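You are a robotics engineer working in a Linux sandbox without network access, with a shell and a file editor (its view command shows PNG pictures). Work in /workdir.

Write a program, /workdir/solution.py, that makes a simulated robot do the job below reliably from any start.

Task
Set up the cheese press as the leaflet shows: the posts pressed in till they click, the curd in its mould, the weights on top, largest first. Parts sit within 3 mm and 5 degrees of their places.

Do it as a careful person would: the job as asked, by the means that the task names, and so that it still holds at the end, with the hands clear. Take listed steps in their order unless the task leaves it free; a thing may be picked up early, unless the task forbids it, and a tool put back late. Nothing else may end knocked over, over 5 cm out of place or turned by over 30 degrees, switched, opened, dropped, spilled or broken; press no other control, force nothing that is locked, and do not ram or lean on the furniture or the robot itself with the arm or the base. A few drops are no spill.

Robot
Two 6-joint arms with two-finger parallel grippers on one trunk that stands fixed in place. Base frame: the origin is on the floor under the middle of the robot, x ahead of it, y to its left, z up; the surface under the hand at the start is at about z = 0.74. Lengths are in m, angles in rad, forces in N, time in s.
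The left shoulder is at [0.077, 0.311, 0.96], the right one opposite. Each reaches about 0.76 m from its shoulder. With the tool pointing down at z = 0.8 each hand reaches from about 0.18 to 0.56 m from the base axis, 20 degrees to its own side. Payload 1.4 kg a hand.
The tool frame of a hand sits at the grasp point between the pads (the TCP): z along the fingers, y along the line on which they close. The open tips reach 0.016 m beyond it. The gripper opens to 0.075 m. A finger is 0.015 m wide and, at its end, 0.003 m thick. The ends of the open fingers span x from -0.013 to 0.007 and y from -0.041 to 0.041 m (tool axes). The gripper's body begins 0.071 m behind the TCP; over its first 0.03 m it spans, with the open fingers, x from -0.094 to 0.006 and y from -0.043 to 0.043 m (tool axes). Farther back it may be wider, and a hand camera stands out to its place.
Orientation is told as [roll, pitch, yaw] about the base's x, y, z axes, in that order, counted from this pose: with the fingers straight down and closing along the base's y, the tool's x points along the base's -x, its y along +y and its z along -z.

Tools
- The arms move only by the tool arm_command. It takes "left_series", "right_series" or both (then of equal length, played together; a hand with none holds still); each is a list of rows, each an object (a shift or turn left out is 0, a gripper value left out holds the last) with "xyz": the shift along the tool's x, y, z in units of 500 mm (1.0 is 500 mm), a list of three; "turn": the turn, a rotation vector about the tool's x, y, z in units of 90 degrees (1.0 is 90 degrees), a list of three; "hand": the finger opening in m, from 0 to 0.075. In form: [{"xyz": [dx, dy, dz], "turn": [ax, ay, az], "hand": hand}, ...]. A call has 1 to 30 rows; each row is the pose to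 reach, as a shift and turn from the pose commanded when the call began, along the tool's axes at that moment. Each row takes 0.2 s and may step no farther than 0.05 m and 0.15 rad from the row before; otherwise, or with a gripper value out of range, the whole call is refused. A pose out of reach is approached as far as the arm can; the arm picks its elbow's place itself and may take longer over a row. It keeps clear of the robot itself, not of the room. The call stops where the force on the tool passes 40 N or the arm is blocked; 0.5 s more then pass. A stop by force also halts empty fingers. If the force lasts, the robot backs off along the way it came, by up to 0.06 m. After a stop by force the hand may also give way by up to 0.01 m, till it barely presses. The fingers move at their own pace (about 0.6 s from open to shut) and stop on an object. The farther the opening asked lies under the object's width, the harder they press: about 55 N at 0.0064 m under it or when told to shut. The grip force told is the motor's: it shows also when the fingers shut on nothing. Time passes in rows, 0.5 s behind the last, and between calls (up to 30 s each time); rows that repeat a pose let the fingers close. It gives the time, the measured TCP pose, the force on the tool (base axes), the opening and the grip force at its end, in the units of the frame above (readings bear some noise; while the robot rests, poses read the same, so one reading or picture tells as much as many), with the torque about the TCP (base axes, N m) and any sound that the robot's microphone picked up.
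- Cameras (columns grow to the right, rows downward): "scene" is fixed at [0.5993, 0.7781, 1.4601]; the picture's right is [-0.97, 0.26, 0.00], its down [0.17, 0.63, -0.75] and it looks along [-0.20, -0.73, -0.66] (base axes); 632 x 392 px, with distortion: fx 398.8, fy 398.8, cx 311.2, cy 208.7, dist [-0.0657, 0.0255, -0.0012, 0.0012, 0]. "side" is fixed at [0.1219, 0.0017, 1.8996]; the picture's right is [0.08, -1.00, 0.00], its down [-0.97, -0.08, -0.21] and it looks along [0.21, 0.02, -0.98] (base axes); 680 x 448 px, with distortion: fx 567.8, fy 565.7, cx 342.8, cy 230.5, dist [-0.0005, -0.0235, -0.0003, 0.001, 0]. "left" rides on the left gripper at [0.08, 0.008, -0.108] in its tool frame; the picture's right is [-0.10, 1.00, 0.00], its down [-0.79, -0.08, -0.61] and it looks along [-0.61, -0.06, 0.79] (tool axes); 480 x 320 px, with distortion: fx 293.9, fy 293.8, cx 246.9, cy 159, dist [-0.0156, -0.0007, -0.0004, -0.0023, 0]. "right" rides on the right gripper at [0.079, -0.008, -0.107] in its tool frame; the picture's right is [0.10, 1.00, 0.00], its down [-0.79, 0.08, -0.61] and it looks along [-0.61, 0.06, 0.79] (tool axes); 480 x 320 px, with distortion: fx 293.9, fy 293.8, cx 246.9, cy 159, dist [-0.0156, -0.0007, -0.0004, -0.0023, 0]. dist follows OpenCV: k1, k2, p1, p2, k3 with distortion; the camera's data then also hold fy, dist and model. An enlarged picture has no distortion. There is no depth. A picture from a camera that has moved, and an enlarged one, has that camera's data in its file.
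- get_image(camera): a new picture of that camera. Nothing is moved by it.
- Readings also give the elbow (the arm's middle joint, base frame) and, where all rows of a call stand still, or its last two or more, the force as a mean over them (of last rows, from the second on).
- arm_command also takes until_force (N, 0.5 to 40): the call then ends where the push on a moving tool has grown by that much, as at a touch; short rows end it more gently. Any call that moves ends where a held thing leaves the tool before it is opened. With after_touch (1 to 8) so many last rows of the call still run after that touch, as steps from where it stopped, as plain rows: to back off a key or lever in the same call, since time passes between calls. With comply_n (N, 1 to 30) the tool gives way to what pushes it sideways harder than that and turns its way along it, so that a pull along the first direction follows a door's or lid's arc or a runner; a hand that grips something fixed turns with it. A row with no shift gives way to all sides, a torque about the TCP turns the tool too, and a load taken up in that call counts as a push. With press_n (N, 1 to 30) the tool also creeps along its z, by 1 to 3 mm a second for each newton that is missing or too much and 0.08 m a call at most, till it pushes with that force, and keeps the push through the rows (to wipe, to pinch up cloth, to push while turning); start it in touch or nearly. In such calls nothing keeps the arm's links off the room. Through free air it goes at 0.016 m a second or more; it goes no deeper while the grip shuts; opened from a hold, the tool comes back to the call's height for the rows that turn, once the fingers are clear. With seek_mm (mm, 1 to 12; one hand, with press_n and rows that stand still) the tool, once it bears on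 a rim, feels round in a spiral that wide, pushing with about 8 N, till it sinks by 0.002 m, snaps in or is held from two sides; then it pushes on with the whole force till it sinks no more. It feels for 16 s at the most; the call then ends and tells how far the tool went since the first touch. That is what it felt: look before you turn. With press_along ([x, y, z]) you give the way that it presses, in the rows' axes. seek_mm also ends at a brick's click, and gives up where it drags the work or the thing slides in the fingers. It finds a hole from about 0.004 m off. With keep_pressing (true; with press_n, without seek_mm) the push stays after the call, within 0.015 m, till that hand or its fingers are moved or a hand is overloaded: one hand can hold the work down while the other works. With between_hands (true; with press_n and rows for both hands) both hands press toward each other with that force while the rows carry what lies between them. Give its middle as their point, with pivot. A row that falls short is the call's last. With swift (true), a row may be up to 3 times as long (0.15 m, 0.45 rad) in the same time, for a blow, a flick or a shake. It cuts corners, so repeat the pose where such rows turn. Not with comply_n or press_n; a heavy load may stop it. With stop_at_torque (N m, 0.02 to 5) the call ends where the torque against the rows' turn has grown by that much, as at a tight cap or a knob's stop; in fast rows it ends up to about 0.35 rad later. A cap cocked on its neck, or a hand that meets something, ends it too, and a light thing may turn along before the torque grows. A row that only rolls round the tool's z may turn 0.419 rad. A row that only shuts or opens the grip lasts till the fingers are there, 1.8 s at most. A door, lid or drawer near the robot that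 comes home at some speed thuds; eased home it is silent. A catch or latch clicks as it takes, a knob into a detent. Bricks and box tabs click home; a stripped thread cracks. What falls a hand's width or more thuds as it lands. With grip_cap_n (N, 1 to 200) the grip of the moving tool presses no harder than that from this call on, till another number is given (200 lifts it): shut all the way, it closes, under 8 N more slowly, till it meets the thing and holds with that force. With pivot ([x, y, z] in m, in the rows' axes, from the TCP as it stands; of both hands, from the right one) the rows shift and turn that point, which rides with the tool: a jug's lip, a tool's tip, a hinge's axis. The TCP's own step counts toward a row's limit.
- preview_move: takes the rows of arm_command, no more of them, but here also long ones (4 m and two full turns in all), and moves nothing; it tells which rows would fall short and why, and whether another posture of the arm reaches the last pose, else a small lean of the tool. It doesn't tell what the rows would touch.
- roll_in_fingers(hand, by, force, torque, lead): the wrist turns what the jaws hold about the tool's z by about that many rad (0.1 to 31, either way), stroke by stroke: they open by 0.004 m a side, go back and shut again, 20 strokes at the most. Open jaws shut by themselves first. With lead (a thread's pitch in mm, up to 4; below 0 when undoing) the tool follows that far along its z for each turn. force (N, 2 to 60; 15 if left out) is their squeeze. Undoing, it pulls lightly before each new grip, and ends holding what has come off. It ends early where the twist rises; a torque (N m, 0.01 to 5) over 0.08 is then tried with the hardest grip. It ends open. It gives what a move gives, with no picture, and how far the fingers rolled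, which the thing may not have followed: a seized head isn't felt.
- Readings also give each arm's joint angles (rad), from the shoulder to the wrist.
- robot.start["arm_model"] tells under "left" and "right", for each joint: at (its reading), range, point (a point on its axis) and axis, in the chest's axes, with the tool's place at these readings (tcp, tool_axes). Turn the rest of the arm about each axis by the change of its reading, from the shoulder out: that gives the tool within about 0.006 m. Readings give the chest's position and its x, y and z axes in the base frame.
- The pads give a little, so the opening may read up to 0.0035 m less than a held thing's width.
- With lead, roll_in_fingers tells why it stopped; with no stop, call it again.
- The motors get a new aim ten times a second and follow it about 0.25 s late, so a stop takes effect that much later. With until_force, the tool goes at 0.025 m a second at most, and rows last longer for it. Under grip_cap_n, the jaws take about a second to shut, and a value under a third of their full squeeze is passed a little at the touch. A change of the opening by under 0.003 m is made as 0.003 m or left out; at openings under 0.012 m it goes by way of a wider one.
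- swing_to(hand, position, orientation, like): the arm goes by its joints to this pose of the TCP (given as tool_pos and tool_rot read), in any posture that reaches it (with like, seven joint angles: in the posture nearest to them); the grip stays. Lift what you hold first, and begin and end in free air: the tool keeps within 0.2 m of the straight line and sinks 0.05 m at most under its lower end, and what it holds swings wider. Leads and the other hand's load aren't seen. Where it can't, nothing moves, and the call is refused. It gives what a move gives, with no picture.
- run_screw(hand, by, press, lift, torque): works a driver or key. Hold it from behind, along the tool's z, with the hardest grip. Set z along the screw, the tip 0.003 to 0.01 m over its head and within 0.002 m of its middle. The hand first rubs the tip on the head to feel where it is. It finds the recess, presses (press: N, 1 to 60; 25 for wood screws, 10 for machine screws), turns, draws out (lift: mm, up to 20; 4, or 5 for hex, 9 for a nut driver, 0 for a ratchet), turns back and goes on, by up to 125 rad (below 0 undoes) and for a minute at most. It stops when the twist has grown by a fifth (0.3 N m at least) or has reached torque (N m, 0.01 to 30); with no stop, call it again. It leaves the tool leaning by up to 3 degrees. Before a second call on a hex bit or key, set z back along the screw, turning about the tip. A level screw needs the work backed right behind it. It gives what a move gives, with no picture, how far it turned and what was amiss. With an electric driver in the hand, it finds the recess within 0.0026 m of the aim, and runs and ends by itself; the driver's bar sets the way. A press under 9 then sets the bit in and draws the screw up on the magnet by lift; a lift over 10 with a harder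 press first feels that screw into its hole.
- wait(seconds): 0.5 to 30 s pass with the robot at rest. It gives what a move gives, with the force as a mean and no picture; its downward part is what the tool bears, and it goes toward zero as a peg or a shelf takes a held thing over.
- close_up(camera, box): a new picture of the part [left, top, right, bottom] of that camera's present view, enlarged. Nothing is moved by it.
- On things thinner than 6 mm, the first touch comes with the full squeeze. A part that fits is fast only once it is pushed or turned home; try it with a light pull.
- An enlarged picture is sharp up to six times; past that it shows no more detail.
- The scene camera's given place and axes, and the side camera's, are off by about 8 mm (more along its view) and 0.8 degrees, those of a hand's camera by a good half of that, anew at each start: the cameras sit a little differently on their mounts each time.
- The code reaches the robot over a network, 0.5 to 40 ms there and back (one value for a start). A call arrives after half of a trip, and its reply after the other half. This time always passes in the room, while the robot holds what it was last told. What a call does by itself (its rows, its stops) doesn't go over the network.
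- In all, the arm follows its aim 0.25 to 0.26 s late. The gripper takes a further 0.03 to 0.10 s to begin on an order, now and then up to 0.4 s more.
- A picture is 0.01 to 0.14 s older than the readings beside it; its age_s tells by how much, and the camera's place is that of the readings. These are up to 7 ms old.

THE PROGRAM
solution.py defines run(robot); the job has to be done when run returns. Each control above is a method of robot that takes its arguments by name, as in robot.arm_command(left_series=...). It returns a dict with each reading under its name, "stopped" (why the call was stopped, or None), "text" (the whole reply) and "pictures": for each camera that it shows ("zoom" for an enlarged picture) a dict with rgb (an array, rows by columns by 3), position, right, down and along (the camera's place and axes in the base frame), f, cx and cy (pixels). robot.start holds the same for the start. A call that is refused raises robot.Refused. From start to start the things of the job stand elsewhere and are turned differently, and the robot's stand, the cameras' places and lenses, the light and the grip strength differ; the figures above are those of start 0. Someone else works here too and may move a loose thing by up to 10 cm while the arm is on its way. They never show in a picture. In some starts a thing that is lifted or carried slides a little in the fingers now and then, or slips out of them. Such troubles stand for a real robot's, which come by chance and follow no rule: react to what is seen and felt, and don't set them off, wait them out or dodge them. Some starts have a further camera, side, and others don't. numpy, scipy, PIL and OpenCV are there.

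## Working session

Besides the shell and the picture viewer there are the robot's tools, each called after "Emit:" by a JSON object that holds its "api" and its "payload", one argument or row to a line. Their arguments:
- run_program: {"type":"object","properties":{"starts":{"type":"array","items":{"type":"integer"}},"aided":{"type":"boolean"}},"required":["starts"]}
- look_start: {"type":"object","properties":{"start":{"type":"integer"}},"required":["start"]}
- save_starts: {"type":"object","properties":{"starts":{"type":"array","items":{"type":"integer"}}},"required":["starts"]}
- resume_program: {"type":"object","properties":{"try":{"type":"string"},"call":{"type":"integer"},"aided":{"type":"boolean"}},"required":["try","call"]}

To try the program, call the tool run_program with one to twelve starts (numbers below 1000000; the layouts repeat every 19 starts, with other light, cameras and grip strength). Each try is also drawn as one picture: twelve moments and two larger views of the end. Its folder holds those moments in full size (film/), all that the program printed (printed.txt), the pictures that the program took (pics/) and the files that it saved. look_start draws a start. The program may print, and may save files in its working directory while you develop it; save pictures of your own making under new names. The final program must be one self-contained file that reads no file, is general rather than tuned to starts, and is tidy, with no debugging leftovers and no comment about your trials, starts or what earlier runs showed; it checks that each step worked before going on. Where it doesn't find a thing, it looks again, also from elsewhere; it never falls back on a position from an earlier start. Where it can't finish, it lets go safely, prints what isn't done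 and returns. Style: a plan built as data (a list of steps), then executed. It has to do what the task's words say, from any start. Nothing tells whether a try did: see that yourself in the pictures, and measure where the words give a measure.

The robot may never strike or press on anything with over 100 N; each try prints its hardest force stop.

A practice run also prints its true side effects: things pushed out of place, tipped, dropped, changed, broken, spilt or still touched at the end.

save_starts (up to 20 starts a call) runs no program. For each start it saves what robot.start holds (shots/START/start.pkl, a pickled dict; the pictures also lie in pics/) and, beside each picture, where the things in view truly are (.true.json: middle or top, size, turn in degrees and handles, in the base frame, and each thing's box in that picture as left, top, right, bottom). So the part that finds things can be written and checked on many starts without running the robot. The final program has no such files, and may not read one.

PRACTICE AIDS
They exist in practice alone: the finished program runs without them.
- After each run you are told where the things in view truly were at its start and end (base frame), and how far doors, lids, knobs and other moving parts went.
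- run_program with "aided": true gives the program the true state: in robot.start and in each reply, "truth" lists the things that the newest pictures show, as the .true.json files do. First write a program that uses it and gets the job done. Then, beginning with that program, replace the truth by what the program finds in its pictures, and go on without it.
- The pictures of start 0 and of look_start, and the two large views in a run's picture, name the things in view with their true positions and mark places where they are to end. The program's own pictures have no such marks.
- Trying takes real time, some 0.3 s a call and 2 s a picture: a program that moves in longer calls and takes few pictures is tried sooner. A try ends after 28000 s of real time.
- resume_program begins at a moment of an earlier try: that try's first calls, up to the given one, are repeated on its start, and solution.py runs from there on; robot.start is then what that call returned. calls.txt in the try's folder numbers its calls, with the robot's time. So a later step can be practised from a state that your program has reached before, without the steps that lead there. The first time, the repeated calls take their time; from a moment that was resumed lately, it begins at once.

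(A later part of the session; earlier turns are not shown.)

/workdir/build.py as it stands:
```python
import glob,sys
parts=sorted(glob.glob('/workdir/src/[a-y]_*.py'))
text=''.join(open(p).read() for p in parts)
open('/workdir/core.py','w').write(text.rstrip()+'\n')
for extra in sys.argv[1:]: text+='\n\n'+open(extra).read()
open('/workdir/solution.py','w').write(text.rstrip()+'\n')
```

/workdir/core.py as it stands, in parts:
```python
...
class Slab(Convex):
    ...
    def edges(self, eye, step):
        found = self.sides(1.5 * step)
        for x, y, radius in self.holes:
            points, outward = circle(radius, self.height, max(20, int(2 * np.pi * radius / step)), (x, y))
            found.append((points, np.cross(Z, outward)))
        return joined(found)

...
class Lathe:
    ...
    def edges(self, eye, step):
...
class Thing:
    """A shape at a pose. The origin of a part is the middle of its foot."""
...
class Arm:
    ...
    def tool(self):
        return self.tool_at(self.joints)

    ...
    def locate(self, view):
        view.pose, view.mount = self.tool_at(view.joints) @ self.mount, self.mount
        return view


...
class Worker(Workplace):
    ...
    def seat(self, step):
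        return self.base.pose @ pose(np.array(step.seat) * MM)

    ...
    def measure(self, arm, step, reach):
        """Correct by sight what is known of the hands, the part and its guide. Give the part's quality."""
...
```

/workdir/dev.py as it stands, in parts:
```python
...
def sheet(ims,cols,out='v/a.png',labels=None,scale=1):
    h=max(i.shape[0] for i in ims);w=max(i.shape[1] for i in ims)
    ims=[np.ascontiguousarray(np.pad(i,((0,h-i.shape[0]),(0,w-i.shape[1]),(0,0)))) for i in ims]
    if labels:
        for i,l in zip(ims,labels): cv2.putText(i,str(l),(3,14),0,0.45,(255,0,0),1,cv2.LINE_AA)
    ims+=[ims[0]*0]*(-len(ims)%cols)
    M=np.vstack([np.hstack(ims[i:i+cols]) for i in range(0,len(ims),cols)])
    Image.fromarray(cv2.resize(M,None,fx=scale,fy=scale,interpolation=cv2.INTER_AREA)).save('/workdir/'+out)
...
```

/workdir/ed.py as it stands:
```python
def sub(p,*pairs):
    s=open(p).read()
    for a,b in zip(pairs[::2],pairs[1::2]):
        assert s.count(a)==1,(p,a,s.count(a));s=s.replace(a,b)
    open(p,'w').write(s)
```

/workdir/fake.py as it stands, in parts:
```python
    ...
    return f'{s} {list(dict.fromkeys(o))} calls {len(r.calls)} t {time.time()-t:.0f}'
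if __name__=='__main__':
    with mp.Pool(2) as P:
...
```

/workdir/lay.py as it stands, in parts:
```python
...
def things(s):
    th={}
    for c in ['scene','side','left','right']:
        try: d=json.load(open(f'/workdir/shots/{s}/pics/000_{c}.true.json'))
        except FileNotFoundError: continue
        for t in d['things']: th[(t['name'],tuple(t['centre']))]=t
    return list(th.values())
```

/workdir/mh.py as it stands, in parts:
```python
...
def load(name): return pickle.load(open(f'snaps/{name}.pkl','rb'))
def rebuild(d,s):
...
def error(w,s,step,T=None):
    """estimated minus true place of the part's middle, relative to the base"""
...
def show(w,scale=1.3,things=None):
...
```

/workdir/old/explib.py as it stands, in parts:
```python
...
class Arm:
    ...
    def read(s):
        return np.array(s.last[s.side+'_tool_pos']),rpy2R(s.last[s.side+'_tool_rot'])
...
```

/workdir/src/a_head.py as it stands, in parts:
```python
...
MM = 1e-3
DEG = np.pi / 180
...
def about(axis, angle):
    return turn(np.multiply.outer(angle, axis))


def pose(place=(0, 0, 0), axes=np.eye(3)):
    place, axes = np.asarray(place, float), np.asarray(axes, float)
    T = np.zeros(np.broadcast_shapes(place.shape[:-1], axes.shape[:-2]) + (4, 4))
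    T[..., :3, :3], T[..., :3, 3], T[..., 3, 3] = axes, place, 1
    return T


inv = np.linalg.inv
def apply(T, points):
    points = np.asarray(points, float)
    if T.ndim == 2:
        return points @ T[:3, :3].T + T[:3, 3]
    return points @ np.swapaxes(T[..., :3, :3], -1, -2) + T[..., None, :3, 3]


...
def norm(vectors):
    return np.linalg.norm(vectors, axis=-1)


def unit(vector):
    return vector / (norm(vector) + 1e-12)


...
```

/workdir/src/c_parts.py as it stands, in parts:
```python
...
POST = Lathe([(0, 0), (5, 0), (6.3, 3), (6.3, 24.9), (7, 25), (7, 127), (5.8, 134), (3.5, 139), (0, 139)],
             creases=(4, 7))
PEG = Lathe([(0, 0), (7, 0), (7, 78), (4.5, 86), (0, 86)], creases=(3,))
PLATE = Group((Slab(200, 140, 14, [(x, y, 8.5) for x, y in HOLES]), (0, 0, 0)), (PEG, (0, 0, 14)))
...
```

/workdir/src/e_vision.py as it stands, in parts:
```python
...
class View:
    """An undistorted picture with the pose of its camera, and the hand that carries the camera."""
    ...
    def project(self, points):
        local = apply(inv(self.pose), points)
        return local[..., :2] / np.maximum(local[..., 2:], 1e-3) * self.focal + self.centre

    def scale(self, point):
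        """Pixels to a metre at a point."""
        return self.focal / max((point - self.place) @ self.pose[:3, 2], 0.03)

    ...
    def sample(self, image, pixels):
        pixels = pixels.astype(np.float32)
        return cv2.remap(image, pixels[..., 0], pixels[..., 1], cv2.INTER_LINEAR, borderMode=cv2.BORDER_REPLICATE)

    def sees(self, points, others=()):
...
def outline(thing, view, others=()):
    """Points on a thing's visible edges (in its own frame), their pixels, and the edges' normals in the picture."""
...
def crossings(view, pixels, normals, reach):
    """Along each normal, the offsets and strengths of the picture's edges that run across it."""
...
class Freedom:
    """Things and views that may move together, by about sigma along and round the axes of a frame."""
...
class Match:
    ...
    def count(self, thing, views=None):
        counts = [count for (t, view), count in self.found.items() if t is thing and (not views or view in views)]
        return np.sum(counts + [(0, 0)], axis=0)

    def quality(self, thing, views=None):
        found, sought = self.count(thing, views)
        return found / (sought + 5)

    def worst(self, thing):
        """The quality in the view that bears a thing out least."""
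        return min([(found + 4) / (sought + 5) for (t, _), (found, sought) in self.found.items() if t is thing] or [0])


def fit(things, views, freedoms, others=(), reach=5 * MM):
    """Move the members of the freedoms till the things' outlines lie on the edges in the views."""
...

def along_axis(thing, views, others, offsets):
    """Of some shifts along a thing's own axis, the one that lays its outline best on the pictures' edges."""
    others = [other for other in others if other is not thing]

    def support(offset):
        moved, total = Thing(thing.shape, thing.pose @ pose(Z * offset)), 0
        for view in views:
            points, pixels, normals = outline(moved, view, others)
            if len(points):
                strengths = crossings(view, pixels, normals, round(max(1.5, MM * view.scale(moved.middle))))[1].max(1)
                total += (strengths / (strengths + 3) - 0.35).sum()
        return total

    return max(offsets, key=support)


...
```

View /workdir/v/a.png

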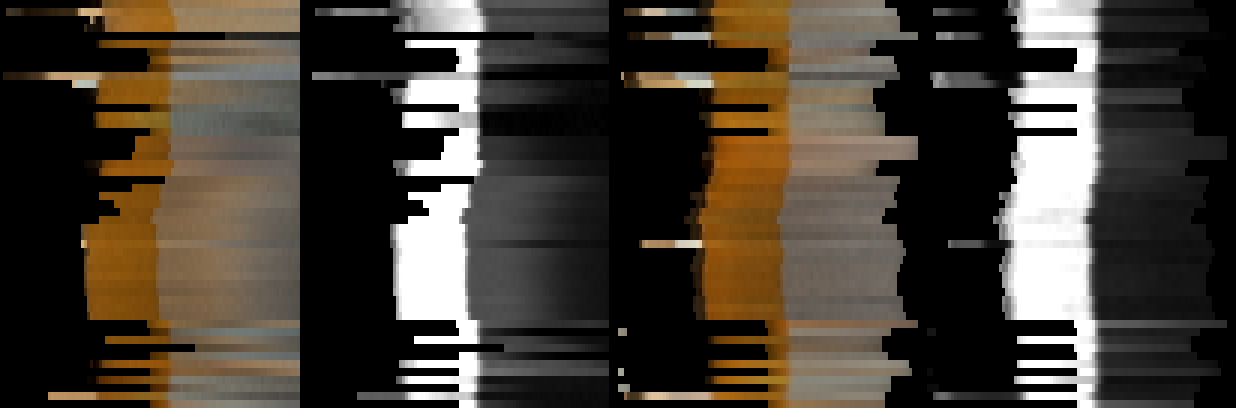

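```bash
cd /workdir; cat > /tmp/e3.py <<'EOF'
from ed import sub
s=open('src/e_vision.py').read()
a=s.index('def along_axis(')
s=s[:a]+'''def edge_slide(thing, views, others, offsets):
    """Of some shifts along a thing's own axis, the one that lays its outline best on the pictures' edges."""
    def support(offset):
        moved, total = Thing(thing.shape, thing.pose @ pose(Z * offset)), 0
        for view in views:
            points, pixels, normals = outline(moved, view, others)
            if len(points):
                strengths = crossings(view, pixels, normals, round(max(1.5, MM * view.scale(moved.middle))))[1].max(1)
                total += (strengths / (strengths + 3) - 0.35).sum()
        return total

    return max(offsets, key=support)


def brass_slide(post, views, others):
    """The shift along a post's axis that lays its foot on brass and its shaft on steel in the pictures."""
    heights, brassy = np.arange(-45, 80, 0.5) * MM, 0
    for view in views:
        facing = unit(apply(inv(post.pose), view.place) * [1, 1, 0]) * POST.radius
        points = apply(post.pose, facing + np.outer(heights, Z))
        red, _, blue = view.sample(view.tones, view.project(points)[None])[0].T
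        brassy = brassy + np.clip((np.log(red / blue) - 0.5) / 0.15, -1, 1) * view.sees(points, others)
    offsets = np.arange(-45, 45, 0.5) * MM
    levels = heights - offsets[:, None]
    expected = (levels > 3 * MM) * np.sign(BRASS - levels)
    return offsets[(expected @ brassy - 0.05 * np.abs(offsets) / MM).argmax()]


def refit(thing, views, others, frame, sigma, swings):
    """Follow a thing that may have slid along its axis or swung about a frame's y axis; give the fit's quality."""
    others = [other for other in others if other is not thing]

    def fitted(start, reach):
        trial = Thing(thing.shape, start)
        return trial, fit([trial], views, [Freedom([trial], frame, sigma)], others, reach)

    best = -1, None
    for angle in swings:
        trial, match = fitted(frame @ pose(axes=about(Y, angle)) @ inv(frame) @ thing.pose, 4 * MM)
        slid = (brass_slide(trial, views, others) if thing.shape is POST
                else edge_slide(trial, views, others, np.arange(-39, 7, 1.5) * MM))
        if abs(slid) > 2 * MM:
            moved, again = fitted(trial.pose @ pose(Z * slid), 2.5 * MM)
            if thing.shape is POST or again.count(moved) @ [1, -0.5] > match.count(trial) @ [1, -0.5]:
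                trial, match = moved, again
        best = max(best, (match.quality(trial) - 0.06 * bool(angle), trial.pose), key=by_score)
        if match.worst(trial) > 0.72:
            break
    quality, thing.pose = best
    return quality


'''
open('src/e_vision.py','w').write(s)
sub('src/c_parts.py','''PEG = Lathe''','''BRASS = 25 * MM  # the length of a post's foot
PEG = Lathe''')
EOF
PYTHONPATH=. python /tmp/e3.py; python build.py devlog.py; cat > m2.py <<'EOF'
from mh import *
def one(f):
    name=os.path.basename(f)[:-4];d=load(name);out=[]
    for s in d['S']:
        if sys.argv[2] not in s['step']['part']: continue
        w,arm,step=rebuild(d,s);held=bool(arm.held);e0=error(w,s,step,s['after']);eb=error(w,s,step)
        if e0 is None: continue
        v=arm.locate(View(dict(s['views'][0][1],rgb=np.zeros((320,480,3),np.uint8)))) if 0 else None
        got={}
        def note(k,*a):
            if k=='measure': got['n']=[tuple(a[2].count(t,[v]).tolist()) for t in a[3][:2] for v in a[4]]
        w.note=note
        try: q=w.measure(arm,step,s['reach']);e=error(w,s,step)
        except Trouble as t: e=np.full(3,np.nan);q=0
        out.append((name,s['call'],step.part,held,eb,e0,e,q,got.get('n')))
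    return out
if __name__=='__main__':
    with mp.Pool(2) as P: O=sum(P.map(one,sorted(glob.glob(f'snaps/{sys.argv[1]}.pkl')),1),[])
    pickle.dump(O,open('/tmp/m2.pkl','wb'))
    for lab,k in(('before',4),('old',5),('new',6)):
        E=np.array([o[k] for o in O if o[3]]);E=E[~np.isnan(E[:,0])]
        print(lab,len(E),'xy',np.percentile(norm(E[:,:2]),[50,90,97,100]),'z',np.percentile(abs(E[:,2]),[50,90,97,100]),'mean',E.mean(0))
    for o in sorted(O,key=lambda o:-np.nan_to_num(norm(o[6]),nan=99))[:int(sys.argv[3])]: print(o[0][:3],o[0][9:],o[1],o[2],int(o[3]),o[4],o[5],o[6],'%.2f'%o[7],str(o[8]).replace(' ',''))
EOF
cat /tmp/snap.log | wc -l; time OMP_NUM_THREADS=1 python m2.py '029*' post 30
```

```text
8
before 167 xy [  1.7   8.0  10.0  12.1] z [ 1.0  3.6  4.6  5.5] mean [ 1.7  1.2 -0.5]
old 167 xy [  1.3   8.4  10.2  10.9] z [  1.0   3.6   5.0  19.6] mean [ 1.6  1.3 -0.6]
new 167 xy [  1.3   8.4  10.2  10.9] z [ 1.0  3.4  4.5  5.2] mean [ 1.6  1.3 -0.4]
029 160 474 post 1 1 [ 6.2 10.4 -5.1] [ 5.6  9.4 -5.2] [ 5.6  9.4 -5.2] 0.85 [(47,50),(38,45),(20,26),(148,155)]
029 160 469 post 1 1 [ 5.7  9.7 -3.6] [ 5.1  9.4 -4.3] [ 5.1  9.4 -4.3] 0.87 [(47,47),(37,45),(20,23),(146,152)]
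029 160 551 post 1 1 [ 4.2  6.1 -4.8] [ 7.3  7.8 -3.3] [ 7.3  7.8 -3.3] 0.86 [(56,58),(35,43),(13,15),(148,150)]
029 160 770 post 1 1 [ 6.4  9.1 -4.4] [ 6.1  8.2 -4.5] [ 6.1  8.2 -4.5] 0.81 [(51,55),(34,45),(23,24),(145,150)]
029 160 491 post 1 1 [ 5.2  8.8 -5.5] [ 6.3  8.0 -4.3] [ 6.3  8.0 -4.3] 0.83 [(55,57),(31,41),(16,16),(151,156)]
029 160 461 post 1 1 [ 4.3  7.2 -3.9] [ 5.0  8.9 -4.3] [ 5.0  8.9 -4.3] 0.89 [(46,46),(39,45),(21,23),(148,154)]
029 160 452 post 1 1 [ 4.2  6.8 -3.8] [ 5.1  8.3 -4.8] [ 5.1  8.3 -4.8] 0.83 [(41,43),(36,45),(21,21),(150,155)]
029 160 728 post 1 1 [ 6.1  7.6 -3.5] [ 5.7  8.0 -4.5] [ 5.7  8.0 -4.5] 0.86 [(54,54),(35,45),(25,27),(149,155)]
029 160 718 post 1 1 [ 5.8  8.2 -4.5] [ 5.5  7.8 -4.8] [ 5.5  7.8 -4.8] 0.85 [(51,54),(37,45),(27,30),(147,155)]
029 160 752 post 1 1 [ 6.8  7.7 -2.3] [ 6.0  7.5 -4.6] [ 6.0  7.5 -4.6] 0.81 [(51,56),(35,45),(25,28),(143,147)]
029 160 778 post 1 1 [ 6.4  7.7 -4.1] [ 6.1  7.4 -4.5] [ 6.1  7.4 -4.5] 0.83 [(51,55),(36,45),(23,24),(141,149)]
029 160 715 post 1 1 [ 3.2  6.5 -3.9] [ 5.5  8.0 -4.2] [ 5.5  8.0 -4.2] 0.85 [(52,54),(36,45),(22,26),(149,156)]
029 160 760 post 1 1 [ 5.6  6.9 -4.8] [ 5.8  7.3 -5.0] [ 5.8  7.3 -5.0] 0.82 [(51,55),(35,45),(24,26),(142,148)]
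029 160 745 post 1 1 [ 4.9  8.3 -5.4] [ 6.0  7.9 -2.4] [ 6.0  7.9 -2.4] 0.80 [(50,56),(32,41),(2,2),(147,151)]
029 160 511 post 1 1 [ 5.8  6.8 -2.8] [ 5.0  6.8 -3.7] [ 5.0  6.8 -3.7] 0.83 [(54,58),(36,45),(27,34),(146,153)]
029 160 447 post 1 1 [ 4.6  4.6 -3.1] [ 5.3  6.6 -3.5] [ 5.3  6.6 -3.5] 0.85 [(56,58),(33,42),(12,13),(153,155)]
029 160 607 post 1 1 [ 4.0  3.5 -2.9] [ 5.6  6.2 -3.5] [ 5.6  6.2 -3.5] 0.85 [(57,58),(30,39),(17,17),(149,153)]
029 160 523 post 1 1 [ 5.1  7.1 -3.6] [ 5.0  6.8 -3.4] [ 5.0  6.8 -3.4] 0.83 [(55,58),(35,45),(26,33),(146,154)]
029 160 501 post 1 1 [ 5.5  7.0 -3.4] [ 5.1  6.5 -3.5] [ 5.1  6.5 -3.5] 0.83 [(55,58),(35,45),(27,34),(147,154)]
029 160 669 post 1 1 [ 4.0  4.4 -1.8] [ 6.5  5.6 -2.3] [ 6.5  5.6 -2.3] 0.86 [(55,57),(34,42),(4,7),(147,150)]
029 160 535 post 1 1 [ 4.7  5.5 -2.5] [ 4.9  5.7 -3.1] [ 4.9  5.7 -3.1] 0.84 [(56,58),(35,45),(29,36),(146,154)]
029 160 556 post 1 1 [ 7.7  6.5 -3.0] [ 5.4  4.8 -3.4] [ 5.4  4.8 -3.4] 0.83 [(55,58),(36,46),(28,34),(144,148)]
029 160 496 post 1 1 [ 4.7  6.1 -4.2] [ 4.6  5.6 -3.3] [ 4.6  5.6 -3.3] 0.83 [(53,58),(35,43),(27,33),(149,155)]
029 160 563 post 1 1 [ 6.1  6.0 -3.0] [ 5.1  5.3 -2.8] [ 5.1  5.3 -2.8] 0.84 [(55,58),(37,46),(28,34),(146,148)]
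029 160 579 post 1 1 [ 5.3  4.8 -3.0] [ 5.3  4.8 -3.0] [ 5.3  4.8 -3.0] 0.84 [(55,58),(36,45),(27,34),(143,149)]
029 160 709 post 1 1 [ 3.7  2.9 -2.3] [ 3.5  6.0 -3.0] [ 3.5  6.0 -3.0] 0.86 [(53,54),(34,42),(16,16),(150,154)]
029 160 639 post 1 1 [ 3.8  4.9 -4.0] [ 4.8  4.9 -3.0] [ 4.8  4.9 -3.0] 0.86 [(56,58),(37,45),(23,26),(153,159)]
029 160 399 post 1 1 [ 4.5  5.0 -1.2] [ 4.5  5.3 -2.4] [ 4.5  5.3 -2.4] 0.80 [(43,48),(34,43),(25,29),(147,155)]
029 160 571 post 1 1 [ 5.0  5.1 -2.8] [ 4.7  4.6 -2.6] [ 4.7  4.6 -2.6] 0.83 [(55,58),(35,46),(25,34),(146,150)]
029 160 630 post 1 1 [ 4.4  4.7 -1.9] [ 4.0  4.9 -3.2] [ 4.0  4.9 -3.2] 0.83 [(54,58),(36,45),(28,34),(144,153)]
real	1m2.250s
user	0m57.811s
sys	0m0.574s
```

```bash
cd /workdir; cat /tmp/snap.log; ps aux | grep snap.py | head; free -m; ls snaps
```

```text
runs/029_start153 76 777 777
runs/029_start155 77 784 784
runs/029_start157 78 783 783
runs/029_start158 80 911 911
runs/029_start160 80 810 810
runs/029_start162 71 761 761
runs/029_start163 83 799 799
runs/029_start167 75 769 769
agent     9967  0.0  0.0   4320  2664 ?        S    09:30   0:00 grep snap.py
               total        used        free      shared  buff/cache   available
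Mem:            3984         763        2470          13        1021        3220
Swap:              0           0           0
029_start153.pkl
029_start155.pkl
029_start157.pkl
029_start158.pkl
029_start160.pkl
029_start162.pkl
029_start163.pkl
029_start167.pkl
```

```bash
sleep 570; cat /tmp/snap.log | wc -l
```

```text
18
```

```bash
sleep 570; cat /tmp/snap.log | wc -l
```

```text
24
```

```bash
cd /workdir; cat > m3.py <<'EOF'
import pickle,sys,numpy as np
from core import norm
np.set_printoptions(precision=1,suppress=True,linewidth=220,floatmode='fixed',sign=' ')
O=[o for o in pickle.load(open('/tmp/m2.pkl','rb')) if o[0]!='029_start160' and o[3]]
for lab,k in(('old',5),('new',6)):
    for lo,hi in((-1,0),(1,25),(25,45),(45,60),(60,80),(80,999)):
        E=np.array([o[k] for o in O if o[8] and lo<=o[8][len(o[8])//2][1]<=hi and not np.isnan(o[k][0])])
        if len(E): print(lab,lo,hi,len(E),'xy',np.percentile(norm(E[:,:2]),[50,90,97,100]),'z',np.percentile(abs(E[:,2]),[50,90,97,100]),'mean',E.mean(0))
for o in sorted(O,key=lambda o:-np.nan_to_num(norm(o[6]),nan=99))[:int(sys.argv[1])]: print(o[0][:3],o[0][9:],o[1],o[2],o[4],o[5],o[6],'%.2f'%o[7],str(o[8]).replace(' ',''))
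EOF
time OMP_NUM_THREADS=1 python m2.py '*' post 0; python m3.py 36
```

```text
before 454 xy [  1.6   5.3   8.7  12.1] z [  0.8   2.8   5.0  36.5] mean [ 1.0 -0.0 -0.4]
old 454 xy [  1.2   5.6   8.9  10.9] z [  0.9   3.3  10.4  34.8] mean [ 0.8 -0.1 -0.7]
new 454 xy [  1.2   5.6   8.9  10.9] z [  0.9   2.4   4.5  10.8] mean [ 0.8 -0.1  0.2]
old -1 0 64 xy [ 0.9  1.8  2.3  2.5] z [  1.1   2.2  10.2  25.6] mean [-0.2 -0.3  0.1]
old 1 25 1 xy [ 0.9  0.9  0.9  0.9] z [ 0.8  0.8  0.8  0.8] mean [ 0.9  0.3  0.8]
old 25 45 43 xy [ 1.2  3.0  4.1  4.5] z [  0.9  23.5  34.0  34.8] mean [ 0.1 -0.6 -4.2]
old 45 60 139 xy [ 1.3  4.4  5.3  5.8] z [  0.7   1.4   2.2  23.5] mean [ 0.8 -1.2  0.3]
old 60 80 105 xy [ 1.2  3.2  4.3  5.8] z [  0.9   1.6  10.0  34.4] mean [ 0.4 -0.8 -0.6]
old 80 999 75 xy [ 1.2  2.0  2.9  3.3] z [ 0.8  1.3  1.6  8.3] mean [ 0.3 -0.5  0.5]
new -1 0 64 xy [ 1.0  1.8  2.3  2.5] z [ 1.1  1.9  2.2  2.4] mean [-0.2 -0.3  1.1]
new 1 25 1 xy [ 0.9  0.9  0.9  0.9] z [ 0.8  0.8  0.8  0.8] mean [ 0.9  0.3  0.8]
new 25 45 43 xy [ 1.3  3.0  3.8  4.6] z [ 0.8  1.8  6.0  8.4] mean [ 0.2 -0.8  0.0]
new 45 60 139 xy [ 1.3  4.4  5.3  5.8] z [ 0.7  1.4  1.9  5.0] mean [ 0.8 -1.2  0.7]
new 60 80 105 xy [ 1.2  3.1  4.0  5.8] z [  0.9   1.4   1.8  10.8] mean [ 0.4 -0.7  0.6]
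new 80 999 75 xy [ 1.2  2.0  2.9  3.3] z [ 0.8  1.3  1.4  1.6] mean [ 0.3 -0.5  0.8]
031 158 557 post 3 [ -4.0  -2.2 -33.4] [ -2.5  -2.2 -34.4] [ -2.6  -3.0 -10.8] 0.66 [(44,59),(31,49),(37,65),(119,119)]
031 158 539 post 3 [ -2.8  -0.6 -36.5] [ -2.8  -1.8 -34.8] [-2.8 -2.1 -8.4] 0.64 [(45,58),(25,46),(26,43),(117,117)]
031 158 527 post 3 [-1.9 -0.8 -5.2] [ -2.6  -2.5 -33.2] [-2.2 -3.0 -7.9] 0.61 [(37,51),(25,46),(41,61),(107,107)]
031 158 548 post 3 [ -2.7  -2.4 -33.7] [ -3.7  -2.6 -32.5] [-3.6 -2.8 -5.8] 0.67 [(47,57),(27,48),(28,40),(116,116)]
031 158 534 post 3 [ -0.2  -2.2 -31.5] [ -3.2  -2.9 -34.5] [-3.1 -2.3 -6.0] 0.69 [(47,56),(28,47),(21,41),(117,117)]
031 158 522 post 3 [-0.1 -1.7  0.5] [-1.1 -1.4 -5.9] [-1.1 -1.4 -5.9] 0.74 [(46,55),(30,43),(30,37),(109,109)]
031 183 516 post 3 [ 0.5 -5.8 -0.1] [ 1.1 -5.7 -0.1] [ 1.1 -5.7 -0.1] 0.79 [(48,54),(36,47),(56,60),(121,121)]
031 183 525 post 3 [ 2.2 -5.4 -0.2] [ 1.3 -5.6 -0.3] [ 1.3 -5.6 -0.3] 0.81 [(51,54),(35,47),(57,59),(121,121)]
031 183 513 post 3 [ 0.0 -5.2  1.0] [ 1.5 -5.2 -0.0] [ 1.5 -5.2 -0.0] 0.82 [(49,55),(40,49),(57,60),(121,121)]
031 180 452 post 2 [ 2.2 -4.1 -1.0] [ 2.7 -4.6 -0.3] [ 2.7 -4.6 -0.3] 0.75 [(47,52),(35,52),(52,57),(108,110)]
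031 180 444 post 2 [ 3.9 -4.2  1.4] [ 2.8 -4.4  0.3] [ 2.8 -4.4  0.3] 0.78 [(48,52),(37,52),(53,55),(106,108)]
029 177 596 post 3 [ 0.0  0.3  0.3] [ -1.9  -0.2 -23.5] [-0.3 -1.5 -5.0] 0.65 [(45,51),(19,42),(35,57),(109,112)]
031 179 403 post 2 [ 2.6 -3.9  0.5] [ 2.6 -4.4 -0.2] [ 2.6 -4.4 -0.2] 0.85 [(50,50),(41,52),(54,55),(96,96)]
031 180 493 post 2 [ 3.6 -4.1  0.7] [ 2.7 -4.0  0.2] [ 2.7 -4.0  0.2] 0.81 [(45,51),(42,52),(52,54),(106,108)]
031 185 483 post 3 [ 1.0 -3.1  0.5] [ 0.7 -4.6 -0.9] [ 0.7 -4.6 -0.9] 0.82 [(44,48),(42,52),(53,53),(136,138)]
031 179 398 post 2 [-0.1 -1.4 -0.1] [ 2.2 -4.1  0.4] [ 2.2 -4.1  0.4] 0.84 [(49,50),(40,51),(52,57),(98,98)]
031 180 489 post 2 [ 2.9 -3.3 -0.4] [ 2.5 -3.9  0.1] [ 2.5 -3.9  0.1] 0.81 [(47,51),(41,53),(53,55),(110,112)]
031 180 460 post 2 [ 2.5 -3.9  0.6] [ 1.9 -4.1  0.6] [ 1.9 -4.1  0.6] 0.81 [(48,52),(40,52),(54,55),(108,110)]
031 183 505 post 3 [ 0.9 -1.1  0.1] [ 0.4 -4.5  0.1] [ 0.4 -4.5  0.1] 0.82 [(49,54),(40,50),(58,62),(121,122)]
031 180 473 post 2 [ 1.4 -4.3 -0.1] [ 2.2 -3.9  0.4] [ 2.2 -3.9  0.4] 0.75 [(47,52),(35,52),(52,54),(109,110)]
031 180 441 post 2 [ 2.1 -2.6  0.7] [ 2.4 -3.7  0.6] [ 2.4 -3.7  0.6] 0.75 [(47,52),(36,54),(52,54),(110,111)]
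031 180 477 post 2 [ 2.2 -4.3  0.2] [ 2.5 -3.6 -0.1] [ 2.5 -3.6 -0.1] 0.77 [(44,51),(39,52),(51,54),(107,110)]
031 187 440 post 2 [ 0.9 -3.3  0.1] [ 1.8 -4.0  0.4] [ 1.8 -4.0  0.4] 0.78 [(46,50),(39,54),(51,52),(127,131)]
029 168 411 post 2 [ 0.8 -4.0  1.9] [ 1.3 -3.8  1.7] [ 1.3 -3.8  1.7] 0.79 [(50,55),(40,54),(49,51),(139,144)]
029 168 403 post 2 [ 0.8 -2.7  1.3] [ 1.5 -3.7  1.8] [ 1.5 -3.7  1.8] 0.78 [(49,56),(44,58),(48,50),(138,144)]
031 160 479 post 2 [ 0.8 -1.0  0.2] [ 2.1 -3.5  0.5] [ 2.1 -3.5  0.5] 0.86 [(51,51),(39,49),(51,54),(108,109)]
031 183 534 post 3 [ 0.7 -4.3 -0.3] [ 0.1 -3.5  2.1] [ 0.1 -3.5  2.1] 0.81 [(30,36),(28,31),(51,52),(124,125)]
031 185 488 post 3 [-0.5 -4.6 -0.9] [ 0.5 -3.9  0.2] [ 0.5 -3.9  0.2] 0.79 [(43,48),(38,50),(61,65),(136,139)]
029 153 362 post 1 [ 1.9 -3.0 -0.2] [ 2.1 -3.8 -7.8] [ 2.0 -3.1  1.5] 0.76 [(25,32),(26,30),(63,63),(153,155)]
029 172 493 post 4 [ 1.7 -2.9  0.4] [ 1.4 -3.2  1.7] [ 1.4 -3.2  1.7] 0.78 [(19,19),(21,27),(41,42),(77,78)]
031 160 486 post 2 [ 2.6 -3.7  0.5] [ 1.8 -3.3  0.2] [ 1.8 -3.3  0.2] 0.83 [(49,51),(38,49),(50,52),(108,109)]
031 185 494 post 3 [ 0.1 -4.5 -0.4] [ 0.9 -3.7 -0.1] [ 0.9 -3.7 -0.1] 0.84 [(49,50),(36,46),(62,64),(137,140)]
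029 153 350 post 1 [ 1.6 -3.7  0.4] [ 1.9 -3.2  0.4] [ 1.9 -3.2  0.4] 0.87 [(50,52),(41,48),(56,57),(152,155)]
031 187 433 post 2 [ 1.7 -0.4  1.0] [ 2.0 -3.0 -0.1] [ 2.0 -3.0 -0.1] 0.79 [(48,51),(35,49),(53,55),(121,129)]
029 177 439 post 1 [-2.0 -2.2  2.5] [-2.0 -1.6  2.4] [-2.0 -1.6  2.4] 0.83 [(47,50),(54,66),(0,0),(145,149)]
031 180 502 post 2 [ 1.3 -3.3  0.0] [ 1.6 -2.2  2.2] [ 1.6 -2.2  2.2] 0.74 [(27,32),(29,39),(53,53),(112,114)]
real	1m26.829s
user	2m48.843s
sys	0m0.875s
```

```bash
cd /workdir; cat > m4.py <<'EOF'
from mh import *
from dev import sheet
ims=[];lab=[]
for a in sys.argv[2:]:
    name,c=a.split(':');d=load(name.replace('_','_start'));s=next(s for s in d['S'] if s['call']==int(c));w,arm,step=rebuild(d,s);w.measure(arm,step,s['reach']);p=w.things[step.part]
    print(a,error(w,s,step),'foot',(p.place-w.seat(step)[:3,3])*1e3,'up',p.pose[:2,2]/DEG,[(t['centre'],t['tilt']) for t in s['truth'] if 'post' in t['name'] and norm(t['centre']-p.middle)<.03],'cams',[v.place*1e3 for v in w.V],'grip',inv(arm.tool)@p.pose[:,2]/DEG)
    ims+=show(w,float(sys.argv[1]),[w.base]+[t for t in w.things.values() if t.shape is POST]);lab+=[a]*len(w.V)
sheet(ims,2,labels=lab)
EOF
OMP_NUM_THREADS=1 python m4.py 1.4 031_183:516 031_180:444
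```

```text
031_183:516 [ 1.14 -5.68 -0.10] foot [  0.76   0.76  21.90] up [ 0.38 -0.48] [([0.288, -0.057, 0.848], 4)] cams [array([ 227.41,   40.66,  936.58]), array([ 380.97, -336.86,  941.28])] grip [-18.58  -0.57 -54.20   0.00]
031_180:444 [ 2.83 -4.45  0.33] foot [-0.83  0.51 21.33] up [ 0.20 -0.57] [([0.252, -0.006, 0.847], 4)] cams [array([ 192.02,   91.72,  937.65]), array([ 398.64, -263.58,  910.50])] grip [-18.72  -0.70 -54.15   0.00]
```

View /workdir/v/a.png

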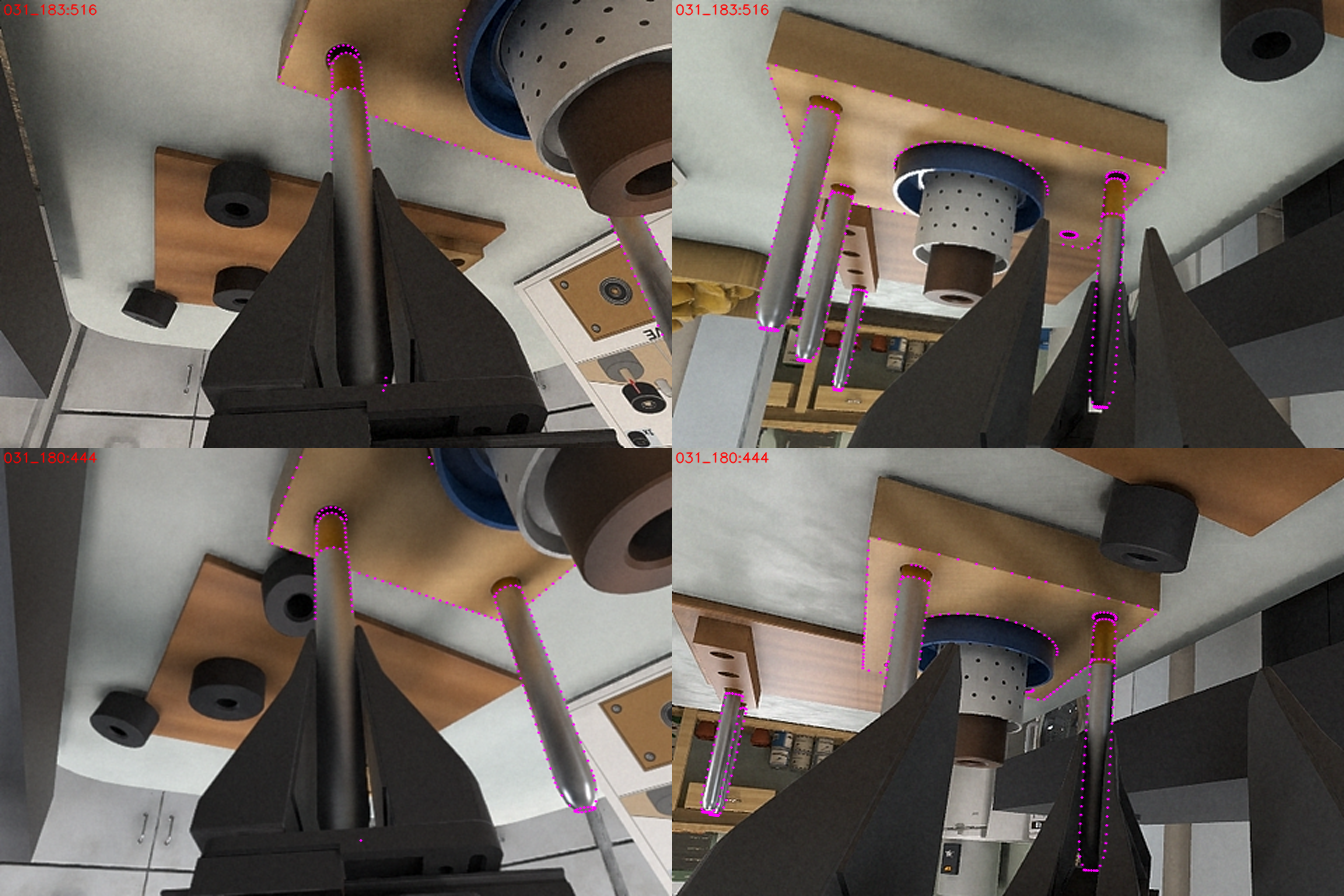

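```bash
cd /workdir; cat > m5.py <<'EOF'
# chain the measures of each held post, beginning with the swing as planned
from mh import *
import re
def one(f):
    name=os.path.basename(f)[:-4];d=load(name);out=[];notes=open(f'runs/{name}/notes.txt').read()
    G=[(int(a),int(b)) for a,b in re.findall(r'#(\d+) grasp \w+ score \S+ tilt (-?\d+)',notes)];last=None
    if name=='029_start160': return []
    for s in d['S']:
        if 'post' not in s['step']['part']: continue
        w,arm,step=rebuild(d,s)
        if not arm.held: continue
        g=[x for x in G if x[0]<s['call']][-1];e0=error(w,s,step,s['after'])
        if last and last[0]==g:
            arm.grip=last[1]
            for a,dr in zip(w.arms,last[2]): a.drift=dr
        else:
            up=arm.grip[:3,2];now=np.arctan2(-up[0],-up[2]);c=pose(axes=about(Y,g[1]*DEG-now));arm.grip=c@arm.grip
        arm.held.pose=arm.tool@arm.grip;eb=error(w,s,step)
        if e0 is None: continue
        got={}
        def note(k,*a):
            if k=='measure': got['n']=[tuple(a[2].count(t,[v]).tolist()) for t in a[3][:2] for v in a[4]]
        w.note=note
        try: q=w.measure(arm,step,s['reach']);e=error(w,s,step)
        except Trouble as t: e=np.full(3,np.nan);q=0
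        last=g,arm.grip,[a.drift for a in w.arms];up=arm.grip[:3,2];p=w.things[step.part].place
        az=[np.arctan2(*(v.place-p)[1::-1]) for v in w.V]
        out.append((name,s['call'],step.part,True,eb,e0,e,q,got.get('n'),np.arctan2(-up[0],-up[2])/DEG-g[1],abs(np.sin(az[-1]-az[-2]))))
    return out
if __name__=='__main__':
    exec(sys.argv[2])
    with mp.Pool(2) as P: O=sum(P.map(one,sorted(glob.glob(f'snaps/{sys.argv[1]}.pkl')),1),[])
    pickle.dump(O,open('/tmp/m2.pkl','wb'))
    for lo,hi in((0,.3),(.3,.6),(.6,1.1)):
        K=[o for o in O if lo<=o[10]<hi and not np.isnan(o[6][0])];print('sin',lo,hi,len(K),'old',np.percentile([norm(o[5][:2]) for o in K],[50,90,100]),'new',np.percentile([norm(o[6][:2]) for o in K],[50,90,100]),'swing',np.percentile([o[9] for o in K],[5,25,50,75,95]))
EOF
OMP_NUM_THREADS=1 python m5.py '*' 'pass';  OMP_NUM_THREADS=1 python m5.py '*' 'Hold.play=property(lambda s:spread((1,.7,1),(1,.3,1)))'; python m3.py 14 | tail -20
```

```text
sin 0 0.3 46 old [ 3.5  5.2  5.8] new [ 3.5  5.1  5.8] swing [ 1.7  2.7  3.6  4.2  5.4]
sin 0.3 0.6 17 old [ 2.2  3.4  3.7] new [ 1.9  3.5  3.7] swing [-0.7  0.3  1.4  1.9  2.9]
sin 0.6 1.1 344 old [ 1.1  2.0  4.5] new [ 1.1  2.1  5.2] swing [-0.5  0.5  1.2  1.8  5.3]
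sin 0 0.3 46 old [ 3.5  5.2  5.8] new [ 1.1  1.9  2.8] swing [-0.1  0.2  0.4  0.6  1.0]
sin 0.3 0.6 18 old [ 2.3  3.5  4.4] new [ 1.7  2.8  3.1] swing [ 0.1  0.2  0.4  0.7  1.0]
sin 0.6 1.1 343 old [ 1.1  2.0  4.5] new [ 0.9  1.8  4.4] swing [-0.1  0.2  0.4  0.7  5.5]
new -1 0 64 xy [ 1.0  1.7  2.2  2.6] z [ 1.0  1.9  2.3  2.4] mean [-0.3 -0.2  1.1]
new 1 25 2 xy [ 0.7  0.7  0.7  0.7] z [ 1.0  1.1  1.2  1.2] mean [ 0.4  0.6  1.0]
new 25 45 41 xy [ 0.9  3.0  4.0  4.4] z [ 0.6  1.7  6.0  6.5] mean [-0.2 -0.3 -0.0]
new 45 60 138 xy [ 0.9  1.8  2.7  3.8] z [ 0.7  1.3  1.7  4.4] mean [ 0.3 -0.3  0.6]
new 60 80 104 xy [ 1.0  1.9  2.8  3.8] z [ 0.8  1.4  2.8  8.3] mean [ 0.0 -0.2  0.5]
new 80 999 74 xy [ 1.2  1.7  2.0  3.0] z [  0.8   1.3   1.5  40.4] mean [-0.0 -0.2  0.2]
029 170 522 post 4 [ 1.1 -0.8 -3.1] [-0.6 -0.9  1.3] [ -3.0   0.3 -40.4] 0.66 [(41,65),(26,32),(84,86),(112,112)]
031 158 557 post 3 [-3.6 -1.9 -5.8] [ -2.5  -2.2 -34.4] [-3.0 -2.3 -8.3] 0.62 [(43,57),(25,48),(34,66),(122,122)]
031 158 527 post 3 [-1.8 -0.9 -5.0] [ -2.6  -2.5 -33.2] [-2.6 -1.9 -7.7] 0.59 [(38,53),(23,46),(40,62),(108,108)]
031 158 534 post 3 [-0.5 -1.6 -6.0] [ -3.2  -2.9 -34.5] [-3.1 -2.6 -6.1] 0.69 [(47,56),(28,47),(22,41),(117,117)]
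031 158 539 post 3 [-2.7 -0.5 -8.1] [ -2.8  -1.8 -34.8] [-2.2 -1.6 -6.5] 0.66 [(44,59),(29,46),(32,43),(117,117)]
031 158 548 post 3 [-2.1 -2.2 -5.4] [ -3.7  -2.6 -32.5] [-2.9 -2.5 -4.9] 0.70 [(47,57),(30,48),(29,41),(119,119)]
031 158 522 post 3 [-0.2 -1.6  0.5] [-1.1 -1.4 -5.9] [-1.1 -1.4 -5.7] 0.72 [(43,54),(30,43),(30,37),(109,109)]
031 158 447 post 2 [ 1.3 -1.2  1.7] [ 2.6 -1.4  1.1] [ 4.0 -1.8  1.0] 0.81 [(46,50),(27,35),(28,28),(140,144)]
031 185 488 post 3 [-1.9  0.4 -0.3] [ 0.5 -3.9  0.2] [ 1.0 -2.6 -3.5] 0.70 [(41,53),(29,42),(61,68),(127,130)]
029 177 596 post 3 [-0.2  0.8  0.3] [ -1.9  -0.2 -23.5] [-1.0 -0.2 -4.4] 0.63 [(40,53),(23,42),(35,57),(107,111)]
031 185 494 post 3 [ 0.6 -3.2 -4.0] [ 0.9 -3.7 -0.1] [ 0.7 -2.7 -2.9] 0.78 [(49,56),(33,44),(64,66),(126,129)]
031 158 452 post 2 [ 3.7 -1.0 -0.6] [ 1.1 -0.8  0.9] [ 3.3 -1.8  1.0] 0.75 [(45,52),(25,36),(45,58),(144,150)]
031 158 456 post 2 [ 4.2 -2.3  2.6] [ 0.8 -1.1  0.8] [ 3.1 -2.3  0.8] 0.77 [(49,53),(23,36),(46,58),(135,142)]
029 172 493 post 4 [ 1.0 -2.2  0.4] [ 1.4 -3.2  1.7] [ 1.5 -3.1  1.5] 0.78 [(19,19),(21,27),(42,43),(77,78)]
```

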